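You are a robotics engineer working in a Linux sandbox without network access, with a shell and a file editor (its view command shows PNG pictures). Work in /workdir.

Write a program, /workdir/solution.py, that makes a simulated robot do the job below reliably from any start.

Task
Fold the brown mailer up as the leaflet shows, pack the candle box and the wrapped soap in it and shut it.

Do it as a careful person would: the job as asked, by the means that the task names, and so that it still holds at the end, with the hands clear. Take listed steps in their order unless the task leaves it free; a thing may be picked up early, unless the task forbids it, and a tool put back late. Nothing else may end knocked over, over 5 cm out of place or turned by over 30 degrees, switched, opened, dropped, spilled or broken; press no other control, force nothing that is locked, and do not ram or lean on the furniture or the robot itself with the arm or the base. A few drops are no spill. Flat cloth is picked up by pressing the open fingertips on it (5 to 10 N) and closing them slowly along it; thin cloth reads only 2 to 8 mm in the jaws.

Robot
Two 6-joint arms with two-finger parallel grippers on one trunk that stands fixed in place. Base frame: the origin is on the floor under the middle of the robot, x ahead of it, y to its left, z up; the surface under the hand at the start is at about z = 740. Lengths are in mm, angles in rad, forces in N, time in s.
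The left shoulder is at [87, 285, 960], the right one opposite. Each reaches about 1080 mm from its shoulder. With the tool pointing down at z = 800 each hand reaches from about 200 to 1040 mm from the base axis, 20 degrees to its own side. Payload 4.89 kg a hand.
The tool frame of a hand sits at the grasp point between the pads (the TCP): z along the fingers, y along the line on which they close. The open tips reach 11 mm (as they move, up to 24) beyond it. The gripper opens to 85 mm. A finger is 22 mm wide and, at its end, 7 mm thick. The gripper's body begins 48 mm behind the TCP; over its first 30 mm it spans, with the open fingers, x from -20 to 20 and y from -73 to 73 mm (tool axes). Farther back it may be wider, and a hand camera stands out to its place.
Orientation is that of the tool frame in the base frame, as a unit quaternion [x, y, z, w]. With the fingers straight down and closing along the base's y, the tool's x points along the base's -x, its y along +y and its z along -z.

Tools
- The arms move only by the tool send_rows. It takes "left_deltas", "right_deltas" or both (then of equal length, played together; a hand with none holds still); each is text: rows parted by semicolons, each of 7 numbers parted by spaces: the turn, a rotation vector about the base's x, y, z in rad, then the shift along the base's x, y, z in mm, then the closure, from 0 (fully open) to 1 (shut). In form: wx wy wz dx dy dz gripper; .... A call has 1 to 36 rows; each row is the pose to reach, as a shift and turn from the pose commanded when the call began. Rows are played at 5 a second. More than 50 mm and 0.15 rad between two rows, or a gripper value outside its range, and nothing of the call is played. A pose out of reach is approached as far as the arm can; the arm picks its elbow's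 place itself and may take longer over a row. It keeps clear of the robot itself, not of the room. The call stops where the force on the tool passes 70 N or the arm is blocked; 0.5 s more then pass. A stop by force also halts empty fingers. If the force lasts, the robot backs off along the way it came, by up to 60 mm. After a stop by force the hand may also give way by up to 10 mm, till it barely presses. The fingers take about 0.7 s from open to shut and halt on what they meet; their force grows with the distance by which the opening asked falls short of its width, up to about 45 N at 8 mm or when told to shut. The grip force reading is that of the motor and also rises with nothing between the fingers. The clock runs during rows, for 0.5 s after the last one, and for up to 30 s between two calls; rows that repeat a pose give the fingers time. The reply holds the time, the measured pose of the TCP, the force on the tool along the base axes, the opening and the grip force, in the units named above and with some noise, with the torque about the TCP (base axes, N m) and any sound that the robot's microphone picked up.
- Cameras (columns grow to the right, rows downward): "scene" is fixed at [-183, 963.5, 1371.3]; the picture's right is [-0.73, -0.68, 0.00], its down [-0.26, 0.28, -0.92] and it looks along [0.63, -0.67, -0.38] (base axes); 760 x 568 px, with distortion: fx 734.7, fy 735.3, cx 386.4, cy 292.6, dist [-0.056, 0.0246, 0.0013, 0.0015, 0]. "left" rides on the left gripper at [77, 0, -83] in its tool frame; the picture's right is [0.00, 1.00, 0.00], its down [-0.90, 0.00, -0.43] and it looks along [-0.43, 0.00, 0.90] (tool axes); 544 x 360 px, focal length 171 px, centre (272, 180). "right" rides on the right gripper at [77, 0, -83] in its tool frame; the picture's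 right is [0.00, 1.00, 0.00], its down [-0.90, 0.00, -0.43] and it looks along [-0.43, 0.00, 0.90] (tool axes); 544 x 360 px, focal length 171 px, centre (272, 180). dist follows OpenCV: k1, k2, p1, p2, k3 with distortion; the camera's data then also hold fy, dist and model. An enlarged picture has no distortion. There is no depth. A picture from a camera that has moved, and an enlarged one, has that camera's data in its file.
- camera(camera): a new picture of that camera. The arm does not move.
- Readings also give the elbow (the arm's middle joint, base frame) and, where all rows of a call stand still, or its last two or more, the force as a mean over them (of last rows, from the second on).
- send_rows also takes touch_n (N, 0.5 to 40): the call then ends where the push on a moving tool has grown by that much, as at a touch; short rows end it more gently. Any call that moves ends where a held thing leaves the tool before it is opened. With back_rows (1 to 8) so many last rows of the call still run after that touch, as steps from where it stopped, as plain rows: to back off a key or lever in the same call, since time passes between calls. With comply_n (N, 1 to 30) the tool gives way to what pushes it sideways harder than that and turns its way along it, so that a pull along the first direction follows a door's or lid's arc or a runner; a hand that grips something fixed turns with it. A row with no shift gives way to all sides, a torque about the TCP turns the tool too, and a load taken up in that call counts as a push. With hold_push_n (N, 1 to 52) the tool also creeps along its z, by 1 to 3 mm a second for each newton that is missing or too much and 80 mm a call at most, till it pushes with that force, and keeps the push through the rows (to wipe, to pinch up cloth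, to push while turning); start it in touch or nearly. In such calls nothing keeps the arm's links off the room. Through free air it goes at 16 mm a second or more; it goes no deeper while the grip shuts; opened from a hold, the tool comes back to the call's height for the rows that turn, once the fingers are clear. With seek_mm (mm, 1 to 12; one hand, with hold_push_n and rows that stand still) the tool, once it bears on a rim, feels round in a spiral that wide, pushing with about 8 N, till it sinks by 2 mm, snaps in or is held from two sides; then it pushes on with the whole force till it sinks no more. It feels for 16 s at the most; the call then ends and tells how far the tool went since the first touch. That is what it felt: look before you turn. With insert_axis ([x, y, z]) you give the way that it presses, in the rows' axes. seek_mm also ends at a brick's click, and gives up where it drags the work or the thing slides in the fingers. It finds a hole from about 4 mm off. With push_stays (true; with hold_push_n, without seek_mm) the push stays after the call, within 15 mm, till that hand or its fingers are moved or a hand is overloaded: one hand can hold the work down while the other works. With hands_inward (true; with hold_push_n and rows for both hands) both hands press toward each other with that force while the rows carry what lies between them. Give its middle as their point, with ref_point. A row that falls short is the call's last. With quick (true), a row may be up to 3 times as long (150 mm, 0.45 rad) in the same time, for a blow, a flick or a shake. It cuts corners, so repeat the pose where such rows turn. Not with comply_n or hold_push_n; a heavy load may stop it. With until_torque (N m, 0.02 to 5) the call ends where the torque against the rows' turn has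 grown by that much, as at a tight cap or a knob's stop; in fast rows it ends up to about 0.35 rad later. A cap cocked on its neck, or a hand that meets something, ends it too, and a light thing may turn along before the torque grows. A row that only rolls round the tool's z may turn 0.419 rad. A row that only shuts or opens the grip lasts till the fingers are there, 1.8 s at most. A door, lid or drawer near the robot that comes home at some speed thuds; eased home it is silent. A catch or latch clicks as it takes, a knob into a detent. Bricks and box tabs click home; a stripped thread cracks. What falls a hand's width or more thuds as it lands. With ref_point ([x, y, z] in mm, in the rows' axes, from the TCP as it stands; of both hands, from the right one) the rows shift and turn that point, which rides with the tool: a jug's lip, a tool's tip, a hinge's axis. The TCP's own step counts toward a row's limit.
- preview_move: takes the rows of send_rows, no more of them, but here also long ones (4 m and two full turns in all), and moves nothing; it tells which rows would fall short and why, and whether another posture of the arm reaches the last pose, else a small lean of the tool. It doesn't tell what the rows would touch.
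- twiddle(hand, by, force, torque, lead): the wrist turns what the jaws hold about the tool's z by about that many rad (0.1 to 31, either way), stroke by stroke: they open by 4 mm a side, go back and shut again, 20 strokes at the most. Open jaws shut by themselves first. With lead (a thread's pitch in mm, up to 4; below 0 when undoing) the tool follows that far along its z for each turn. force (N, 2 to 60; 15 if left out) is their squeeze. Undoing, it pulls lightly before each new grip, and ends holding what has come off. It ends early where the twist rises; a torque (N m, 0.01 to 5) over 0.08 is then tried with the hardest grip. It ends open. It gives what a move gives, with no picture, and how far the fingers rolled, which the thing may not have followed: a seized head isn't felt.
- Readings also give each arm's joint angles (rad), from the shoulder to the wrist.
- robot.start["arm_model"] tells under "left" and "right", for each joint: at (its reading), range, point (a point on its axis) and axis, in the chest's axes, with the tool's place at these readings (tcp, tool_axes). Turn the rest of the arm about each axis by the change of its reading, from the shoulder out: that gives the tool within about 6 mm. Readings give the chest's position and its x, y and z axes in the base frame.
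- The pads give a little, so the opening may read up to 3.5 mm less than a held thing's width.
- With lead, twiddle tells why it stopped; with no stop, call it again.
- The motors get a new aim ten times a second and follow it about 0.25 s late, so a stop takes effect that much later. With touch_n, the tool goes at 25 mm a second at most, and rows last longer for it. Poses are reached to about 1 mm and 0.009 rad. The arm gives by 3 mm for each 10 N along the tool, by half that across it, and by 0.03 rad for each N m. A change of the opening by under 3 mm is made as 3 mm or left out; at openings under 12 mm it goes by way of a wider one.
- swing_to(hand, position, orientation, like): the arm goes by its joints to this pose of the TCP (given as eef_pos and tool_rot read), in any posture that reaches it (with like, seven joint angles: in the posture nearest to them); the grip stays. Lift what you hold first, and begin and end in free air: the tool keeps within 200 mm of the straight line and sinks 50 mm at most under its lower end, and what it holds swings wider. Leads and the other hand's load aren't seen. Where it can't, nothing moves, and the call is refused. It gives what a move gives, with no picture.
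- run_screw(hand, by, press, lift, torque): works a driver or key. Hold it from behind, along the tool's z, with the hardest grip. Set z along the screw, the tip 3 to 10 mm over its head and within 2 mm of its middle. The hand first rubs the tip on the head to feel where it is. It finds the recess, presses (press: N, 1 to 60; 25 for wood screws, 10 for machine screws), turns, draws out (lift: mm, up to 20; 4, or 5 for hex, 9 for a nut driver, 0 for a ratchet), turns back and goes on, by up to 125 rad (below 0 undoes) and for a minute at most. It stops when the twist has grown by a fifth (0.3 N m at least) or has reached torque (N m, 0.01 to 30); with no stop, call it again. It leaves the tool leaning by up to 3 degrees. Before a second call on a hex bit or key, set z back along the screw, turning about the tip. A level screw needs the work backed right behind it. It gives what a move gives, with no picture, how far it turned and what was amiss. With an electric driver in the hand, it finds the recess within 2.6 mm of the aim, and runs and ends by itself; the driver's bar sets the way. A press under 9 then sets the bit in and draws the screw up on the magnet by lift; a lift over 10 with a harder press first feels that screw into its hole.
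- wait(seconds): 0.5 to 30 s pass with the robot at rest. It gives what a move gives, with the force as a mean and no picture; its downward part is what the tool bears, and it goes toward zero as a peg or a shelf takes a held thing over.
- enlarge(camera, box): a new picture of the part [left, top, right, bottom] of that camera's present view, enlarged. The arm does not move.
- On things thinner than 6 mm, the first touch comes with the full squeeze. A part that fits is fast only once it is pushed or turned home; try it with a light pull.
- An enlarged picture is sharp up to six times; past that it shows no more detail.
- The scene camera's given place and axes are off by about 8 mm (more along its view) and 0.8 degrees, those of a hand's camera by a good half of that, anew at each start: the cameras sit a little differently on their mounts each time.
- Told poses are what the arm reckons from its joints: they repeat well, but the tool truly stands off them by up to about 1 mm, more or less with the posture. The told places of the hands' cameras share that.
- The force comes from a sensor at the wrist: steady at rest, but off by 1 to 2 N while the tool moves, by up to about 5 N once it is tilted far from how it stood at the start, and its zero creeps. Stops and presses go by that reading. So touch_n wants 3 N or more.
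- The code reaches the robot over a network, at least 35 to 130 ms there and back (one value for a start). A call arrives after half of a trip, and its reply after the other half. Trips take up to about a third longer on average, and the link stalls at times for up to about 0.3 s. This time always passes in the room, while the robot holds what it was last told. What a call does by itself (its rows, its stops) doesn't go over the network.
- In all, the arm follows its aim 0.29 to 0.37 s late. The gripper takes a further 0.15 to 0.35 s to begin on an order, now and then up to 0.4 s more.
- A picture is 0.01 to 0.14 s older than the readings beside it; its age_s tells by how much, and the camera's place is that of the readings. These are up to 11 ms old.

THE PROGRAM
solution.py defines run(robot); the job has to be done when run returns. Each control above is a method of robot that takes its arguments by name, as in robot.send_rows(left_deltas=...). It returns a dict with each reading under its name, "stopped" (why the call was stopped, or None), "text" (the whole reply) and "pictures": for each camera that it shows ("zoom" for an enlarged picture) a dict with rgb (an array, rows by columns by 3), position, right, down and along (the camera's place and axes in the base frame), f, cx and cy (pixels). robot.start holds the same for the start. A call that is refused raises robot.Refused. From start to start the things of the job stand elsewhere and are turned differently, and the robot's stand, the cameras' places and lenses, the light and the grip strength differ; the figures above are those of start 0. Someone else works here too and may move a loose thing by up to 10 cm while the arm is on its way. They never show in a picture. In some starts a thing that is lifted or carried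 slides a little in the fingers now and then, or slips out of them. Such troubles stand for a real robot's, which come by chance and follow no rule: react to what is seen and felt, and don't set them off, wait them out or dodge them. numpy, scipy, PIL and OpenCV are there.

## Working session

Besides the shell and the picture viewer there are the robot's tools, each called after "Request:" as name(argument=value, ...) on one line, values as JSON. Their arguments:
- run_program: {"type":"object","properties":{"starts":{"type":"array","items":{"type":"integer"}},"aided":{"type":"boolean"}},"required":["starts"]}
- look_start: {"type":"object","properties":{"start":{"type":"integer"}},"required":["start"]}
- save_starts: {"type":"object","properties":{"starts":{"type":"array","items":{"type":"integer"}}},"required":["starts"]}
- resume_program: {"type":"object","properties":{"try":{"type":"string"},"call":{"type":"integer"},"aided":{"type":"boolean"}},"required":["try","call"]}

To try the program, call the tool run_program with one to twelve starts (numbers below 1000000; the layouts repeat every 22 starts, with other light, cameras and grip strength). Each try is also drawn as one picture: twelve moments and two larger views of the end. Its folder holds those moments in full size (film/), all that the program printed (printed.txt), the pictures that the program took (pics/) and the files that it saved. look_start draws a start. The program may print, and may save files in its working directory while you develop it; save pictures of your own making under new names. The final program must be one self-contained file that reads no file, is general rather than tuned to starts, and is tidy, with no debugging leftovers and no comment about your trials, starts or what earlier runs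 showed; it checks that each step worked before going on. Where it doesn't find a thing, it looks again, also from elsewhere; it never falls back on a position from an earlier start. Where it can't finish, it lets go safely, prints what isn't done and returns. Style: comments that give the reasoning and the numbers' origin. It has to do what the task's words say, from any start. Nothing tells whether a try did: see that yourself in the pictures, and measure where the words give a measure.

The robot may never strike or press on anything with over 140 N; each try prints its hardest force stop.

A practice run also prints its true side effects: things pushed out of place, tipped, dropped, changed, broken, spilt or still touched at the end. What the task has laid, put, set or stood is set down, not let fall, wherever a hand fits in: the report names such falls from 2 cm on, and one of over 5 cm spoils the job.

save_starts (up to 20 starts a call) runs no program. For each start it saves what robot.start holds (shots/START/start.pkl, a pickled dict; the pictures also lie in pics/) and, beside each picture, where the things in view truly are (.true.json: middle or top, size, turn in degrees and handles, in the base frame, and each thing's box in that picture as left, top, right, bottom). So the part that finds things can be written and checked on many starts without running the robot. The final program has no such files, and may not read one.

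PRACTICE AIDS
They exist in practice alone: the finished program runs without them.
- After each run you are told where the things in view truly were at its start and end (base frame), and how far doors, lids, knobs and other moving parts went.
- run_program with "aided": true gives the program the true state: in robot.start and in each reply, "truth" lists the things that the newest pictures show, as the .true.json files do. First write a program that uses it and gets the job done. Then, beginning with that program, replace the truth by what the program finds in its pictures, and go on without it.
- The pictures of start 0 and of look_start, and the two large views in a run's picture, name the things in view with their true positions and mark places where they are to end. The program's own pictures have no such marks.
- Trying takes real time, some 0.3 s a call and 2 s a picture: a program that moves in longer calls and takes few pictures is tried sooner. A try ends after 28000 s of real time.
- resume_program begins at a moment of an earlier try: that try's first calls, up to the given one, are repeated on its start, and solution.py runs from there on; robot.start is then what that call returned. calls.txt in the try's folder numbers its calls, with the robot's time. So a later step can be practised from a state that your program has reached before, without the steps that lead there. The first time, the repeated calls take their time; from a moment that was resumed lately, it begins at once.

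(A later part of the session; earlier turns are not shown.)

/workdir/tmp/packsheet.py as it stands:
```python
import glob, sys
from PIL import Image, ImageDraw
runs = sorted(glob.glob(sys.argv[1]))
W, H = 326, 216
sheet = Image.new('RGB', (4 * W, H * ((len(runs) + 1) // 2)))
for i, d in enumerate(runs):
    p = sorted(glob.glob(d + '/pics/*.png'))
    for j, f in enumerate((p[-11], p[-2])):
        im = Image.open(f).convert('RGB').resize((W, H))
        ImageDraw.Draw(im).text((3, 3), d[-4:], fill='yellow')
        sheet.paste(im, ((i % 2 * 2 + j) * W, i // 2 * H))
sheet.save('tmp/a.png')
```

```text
truly, parts that move: brown mailer left front ear turns from 90 (shut) to 0 (open) degrees: -0 at the start, -12.6 to 162.1 on the way, 89.5 at the end; brown mailer right inner wall turns from 90 (shut) to 0 (open) degrees: 0 at the start, 0 to 109.6 on the way, 85.8 at the end; brown mailer right wall top turns from 90 (shut) to 0 (open) degrees: 0 at the start, -0.1 to 98 on the way, 93.6 at the end; brown mailer left inner wall turns from 90 (shut) to 0 (open) degrees: 0 at the start, 0 to 106.3 on the way, 85.7 at the end; brown mailer left wall top turns from 90 (shut) to 0 (open) degrees: 0 at the start, -0.2 to 99.1 on the way, 93.7 at the end; brown mailer left outer wall turns from 90 (shut) to 0 (open) degrees: 0 at the start, 0 to 90.4 on the way, 89.6 at the end; brown mailer right outer wall turns from 90 (shut) to 0 (open) degrees: 0 at the start, 0 to 90.4 on the way, 89.6 at the end; brown mailer front wall turns from 90 (shut) to 0 (open) degrees: 0 at the start, 0 to 143.8 on the way, 89.2 at the end
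The mailer is folded, packed and shut.

start 4420: the program ran to its end; ended at 896 s after 326 calls; force stops 0; side effects: none; picture: runs/084_start4420/film.png
truly, at the start (base frame, mm): brown mailer middle [638.0, 19.0, 741.0], turned 30.0 degrees; candle box middle [597.0, 497.0, 749.0], turned -63.0 degrees; brown mailer inside top [636.0, 22.0, 743.0], turned 30.0 degrees; wrapped soap middle [580.0, -265.0, 750.0], turned -45.0 degrees; brown mailer tuck flap middle [502.0, 254.0, 741.0], turned to -0.0 degrees (shut 90.0, open 0.0); brown mailer lid middle [546.0, 178.0, 741.0], turned to -0.0 degrees (shut 90.0, open 0.0); brown mailer right lid wing middle [650.0, 239.0, 741.0], turned to 0.0 degrees (shut 90.0, open 0.0); brown mailer back wall middle [592.0, 99.0, 741.0], turned to -0.0 degrees (shut 90.0, open 0.0); brown mailer left lid wing middle [441.0, 119.0, 741.0], turned to 0.0 degrees (shut 90.0, open 0.0); brown mailer right back ear middle [707.0, 164.0, 741.0], turned to 0.0 degrees (shut 90.0, open 0.0); brown mailer left front ear middle [570.0, -127.0, 741.0], turned to -0.0 degrees (shut 90.0, open 0.0); brown mailer front wall middle [685.0, -62.0, 741.0], turned to 0.0 degrees (shut 90.0, open 0.0); brown mailer left back ear middle [478.0, 32.0, 741.0], turned to 0.0 degrees (shut 90.0, open 0.0); brown mailer right outer wall middle [760.0, 89.0, 741.0], turned to 0.0 degrees (shut 90.0, open 0.0); brown mailer left outer wall middle [517.0, -51.0, 741.0], turned to -0.0 degrees (shut 90.0, open 0.0); brown mailer right wall top middle [790.0, 106.0, 741.0], turned to 0.0 degrees (shut 90.0, open 0.0)
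truly, at the end (base frame, mm): brown mailer right wall top middle [627.0, -105.0, 804.0], turned to 94.1 degrees (shut 90.0, open 0.0); brown mailer left wall top middle [632.0, 105.0, 804.0], turned to 93.7 degrees (shut 90.0, open 0.0); brown mailer right outer wall middle [627.0, -109.0, 773.0], turned to 89.6 degrees (shut 90.0, open 0.0); brown mailer left outer wall middle [632.0, 108.0, 773.0], turned to 89.6 degrees (shut 90.0, open 0.0); brown mailer right lid wing middle [627.0, -96.0, 779.0], turned to 93.5 degrees (shut 90.0, open 0.0); brown mailer right inner wall middle [627.0, -102.0, 773.0], turned to 85.2 degrees (shut 90.0, open 0.0); brown mailer left inner wall middle [632.0, 101.0, 773.0], turned to 85.7 degrees (shut 90.0, open 0.0); brown mailer left lid wing middle [632.0, 95.0, 779.0], turned to 93.8 degrees (shut 90.0, open 0.0); brown mailer lid middle [630.0, 0.0, 803.0], turned to 90.5 degrees (shut 90.0, open 0.0); brown mailer tuck flap middle [571.0, 1.0, 773.0], turned to 89.1 degrees (shut 90.0, open 0.0); brown mailer front wall middle [568.0, 1.0, 773.0], turned to 89.2 degrees (shut 90.0, open 0.0); stamp tin lid middle [915.0, -500.0, 778.0], turned -90.0 degrees; stamp tin middle [915.0, -500.0, 760.0], turned -90.0 degrees
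truly, parts that move: brown mailer tuck flap turns from 90 (shut) to 0 (open) degrees: -0 at the start, -0 to 124.4 on the way, 89.1 at the end; brown mailer lid turns from 90 (shut) to 0 (open) degrees: -0 at the start, -7.2 to 90.6 on the way, 90.5 at the end; brown mailer right lid wing turns from 90 (shut) to 0 (open) degrees: 0 at the start, -1.5 to 171.8 on the way, 93.5 at the end; brown mailer back wall turns from 90 (shut) to 0 (open) degrees: -0 at the start, -0 to 144.6 on the way, 91.2 at the end; brown mailer left lid wing turns from 90 (shut) to 0 (open) degrees: 0 at the start, -0.7 to 171.7 on the way, 93.8 at the end; brown mailer right back ear turns from 90 (shut) to 0 (open) degrees: 0 at the start, -15.9 to 162.9 on the way, 89.6 at the end; brown mailer left front ear turns from 90 (shut) to 0 (open) degrees: -0 at the start, -13.3 to 160.8 on the way, 89.5 at the end; brown mailer front wall turns from 90 (shut) to 0 (open) degrees: 0 at the start, 0 to 144.1 on the way, 89.2 at the end
Trying to roll and latch the right wall: the double wall is not between the fingers.
Trying to roll and latch the right wall: the fold has not taken.
The mailer is folded, packed and shut.

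start 4421: the program ran to its end; ended at 728 s after 283 calls; force stops 0; side effects: none; picture: runs/084_start4421/film.png
truly, at the start (base frame, mm): brown mailer middle [665.0, -72.0, 741.0], turned -105.0 degrees; candle box middle [722.0, 259.0, 749.0], turned -45.0 degrees; brown mailer inside top [669.0, -73.0, 743.0], turned -105.0 degrees; wrapped soap middle [735.0, -425.0, 750.0], turned 142.0 degrees; brown mailer right inner wall middle [610.0, -274.0, 741.0], turned to 0.0 degrees (shut 90.0, open 0.0); brown mailer right wall top middle [619.0, -241.0, 741.0], turned to 0.0 degrees (shut 90.0, open 0.0); brown mailer left front ear middle [612.0, 80.0, 741.0], turned to -0.0 degrees (shut 90.0, open 0.0); brown mailer right outer wall middle [628.0, -207.0, 741.0], turned to 0.0 degrees (shut 90.0, open 0.0); brown mailer right front ear middle [541.0, -176.0, 741.0], turned to -0.0 degrees (shut 90.0, open 0.0); brown mailer right back ear middle [718.0, -224.0, 741.0], turned to 0.0 degrees (shut 90.0, open 0.0); brown mailer left outer wall middle [702.0, 63.0, 741.0], turned to 0.0 degrees (shut 90.0, open 0.0); brown mailer front wall middle [576.0, -48.0, 741.0], turned to 0.0 degrees (shut 90.0, open 0.0); brown mailer left wall top middle [711.0, 96.0, 741.0], turned to 0.0 degrees (shut 90.0, open 0.0); brown mailer left inner wall middle [721.0, 129.0, 741.0], turned to 0.0 degrees (shut 90.0, open 0.0); brown mailer right lid wing middle [812.0, -238.0, 741.0], turned to 0.0 degrees (shut 90.0, open 0.0); brown mailer left back ear middle [789.0, 31.0, 741.0], turned to 0.0 degrees (shut 90.0, open 0.0)
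truly, at the end (base frame, mm): brown mailer middle [677.0, 0.0, 741.0], turned -90.0 degrees; brown mailer right wall top middle [677.0, -105.0, 804.0], turned to 93.5 degrees (shut 90.0, open 0.0); brown mailer left wall top middle [677.0, 105.0, 804.0], turned to 93.7 degrees (shut 90.0, open 0.0); brown mailer right outer wall middle [677.0, -108.0, 773.0], turned to 89.6 degrees (shut 90.0, open 0.0); brown mailer left outer wall middle [677.0, 109.0, 773.0], turned to 89.6 degrees (shut 90.0, open 0.0); brown mailer right inner wall middle [677.0, -101.0, 773.0], turned to 85.9 degrees (shut 90.0, open 0.0); brown mailer right lid wing middle [677.0, -95.0, 779.0], turned to 93.6 degrees (shut 90.0, open 0.0); brown mailer left lid wing middle [677.0, 97.0, 779.0], turned to 90.3 degrees (shut 90.0, open 0.0); brown mailer left inner wall middle [677.0, 101.0, 773.0], turned to 85.6 degrees (shut 90.0, open 0.0); brown mailer lid middle [678.0, 0.0, 803.0], turned to 90.6 degrees (shut 90.0, open 0.0); brown mailer tuck flap middle [618.0, 0.0, 773.0], turned to 89.0 degrees (shut 90.0, open 0.0); brown mailer front wall middle [615.0, 0.0, 773.0], turned to 89.2 degrees (shut 90.0, open 0.0)
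truly, parts that move: brown mailer right inner wall turns from 90 (shut) to 0 (open) degrees: 0 at the start, 0 to 109.7 on the way, 85.9 at the end; brown mailer right wall top turns from 90 (shut) to 0 (open) degrees: 0 at the start, -0.1 to 97.4 on the way, 93.5 at the end; brown mailer left front ear turns from 90 (shut) to 0 (open) degrees: -0 at the start, -12.6 to 160.1 on the way, 89.5 at the end; brown mailer right outer wall turns from 90 (shut) to 0 (open) degrees: 0 at the start, 0 to 90.4 on the way, 89.6 at the end; brown mailer right front ear turns from 90 (shut) to 0 (open) degrees: -0 at the start, -12.6 to 160.5 on the way, 89.5 at the end; brown mailer right back ear turns from 90 (shut) to 0 (open) degrees: 0 at the start, -14.3 to 160.1 on the way, 89.6 at the end; brown mailer left outer wall turns from 90 (shut) to 0 (open) degrees: 0 at the start, 0 to 90.4 on the way, 89.6 at the end; brown mailer front wall turns from 90 (shut) to 0 (open) degrees: 0 at the start, 0 to 143.7 on the way, 89.2 at the end
The mailer is folded, packed and shut.
```

```bash
cd /workdir; cmp final.py solution.py && cmp old/final_083.py solution.py && cmp runs/084_start4421/solution.py solution.py && echo same; grep -n "open(\|pickle\|truth\|import os" solution.py; python3 tmp/packsheet.py 'runs/084_*'; grep -H Trying runs/08[34]_*/printed.txt
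```

```text
same
runs/083_start4401/printed.txt:Trying to pack the candle box: the candle box has slipped out of the fingers.
runs/083_start4403/printed.txt:Trying to pack the soap: the soap has slipped out of the fingers.
runs/083_start4406/printed.txt:Trying to raise the lid: the fold has not taken.
runs/083_start4406/printed.txt:Trying to pack the candle box: the candle box has slipped out of the fingers.
runs/083_start4409/printed.txt:Trying to slide the blank to the edge: the soap has slipped out of the fingers.
runs/083_start4410/printed.txt:Trying to slide the blank to the edge: the soap has slipped out of the fingers.
runs/084_start4413/printed.txt:Trying to slide the blank to the edge: the candle box has slipped out of the fingers.
runs/084_start4418/printed.txt:Trying to roll and latch the right wall: the double wall is not between the fingers.
runs/084_start4418/printed.txt:Trying to roll and latch the right wall: the fold has not taken.
runs/084_start4420/printed.txt:Trying to roll and latch the right wall: the double wall is not between the fingers.
runs/084_start4420/printed.txt:Trying to roll and latch the right wall: the fold has not taken.
```

View /workdir/tmp/a.png

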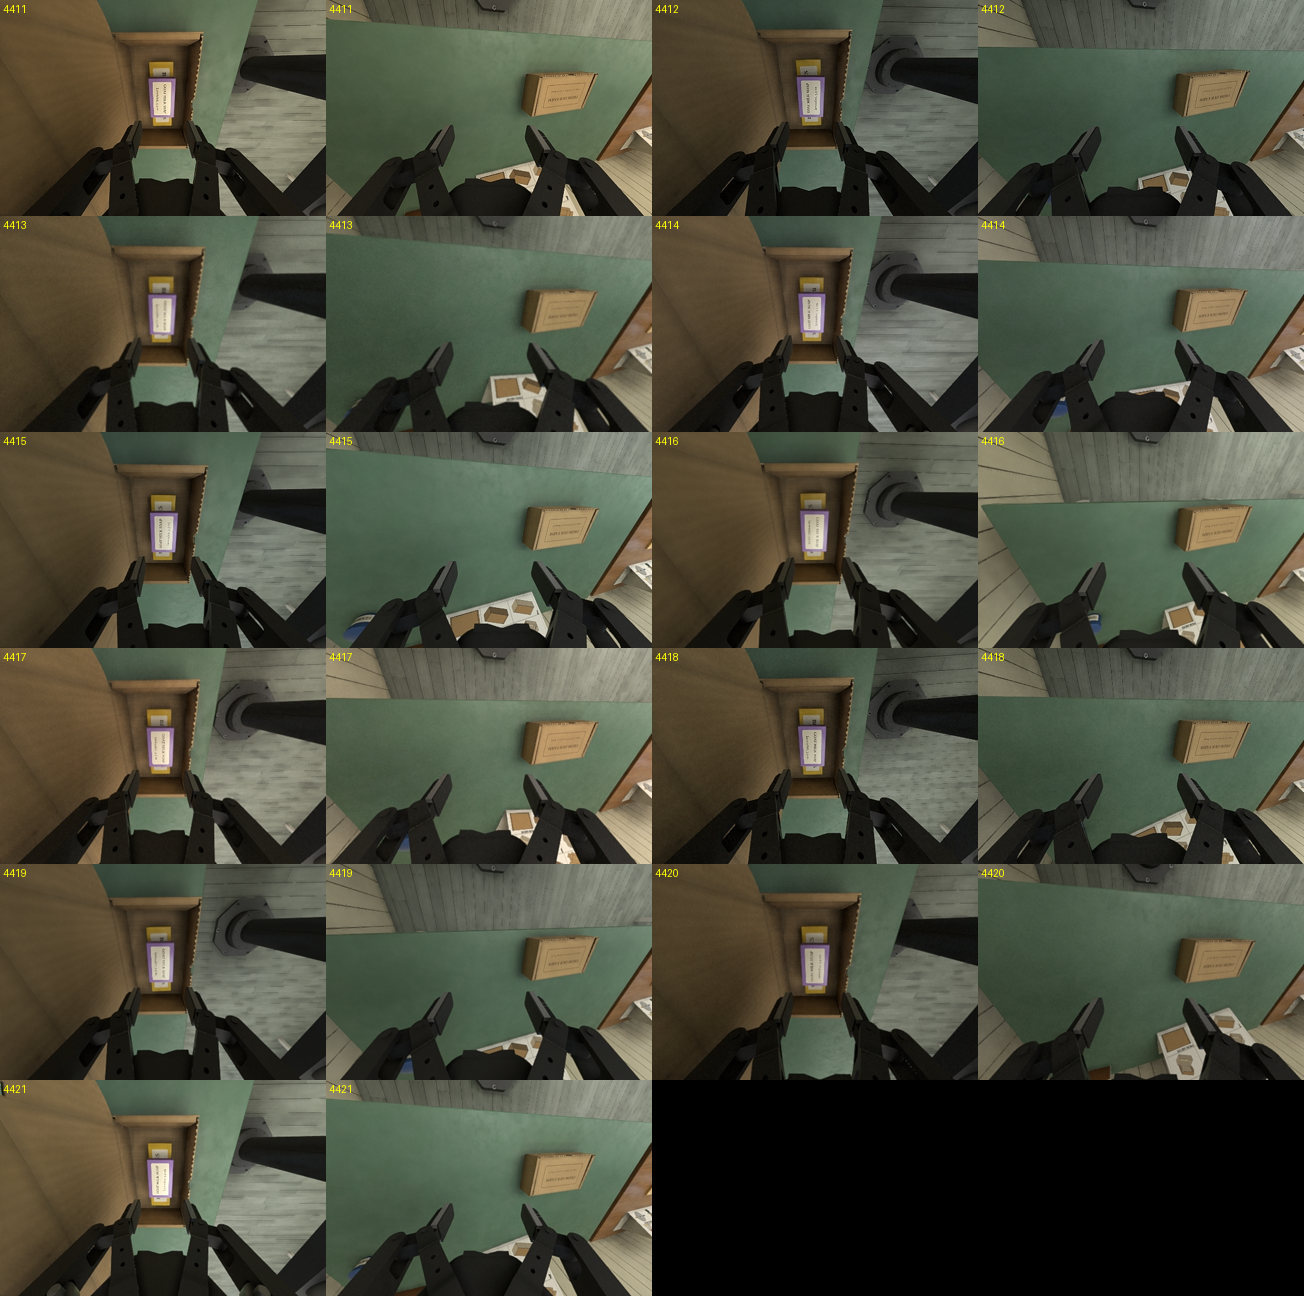

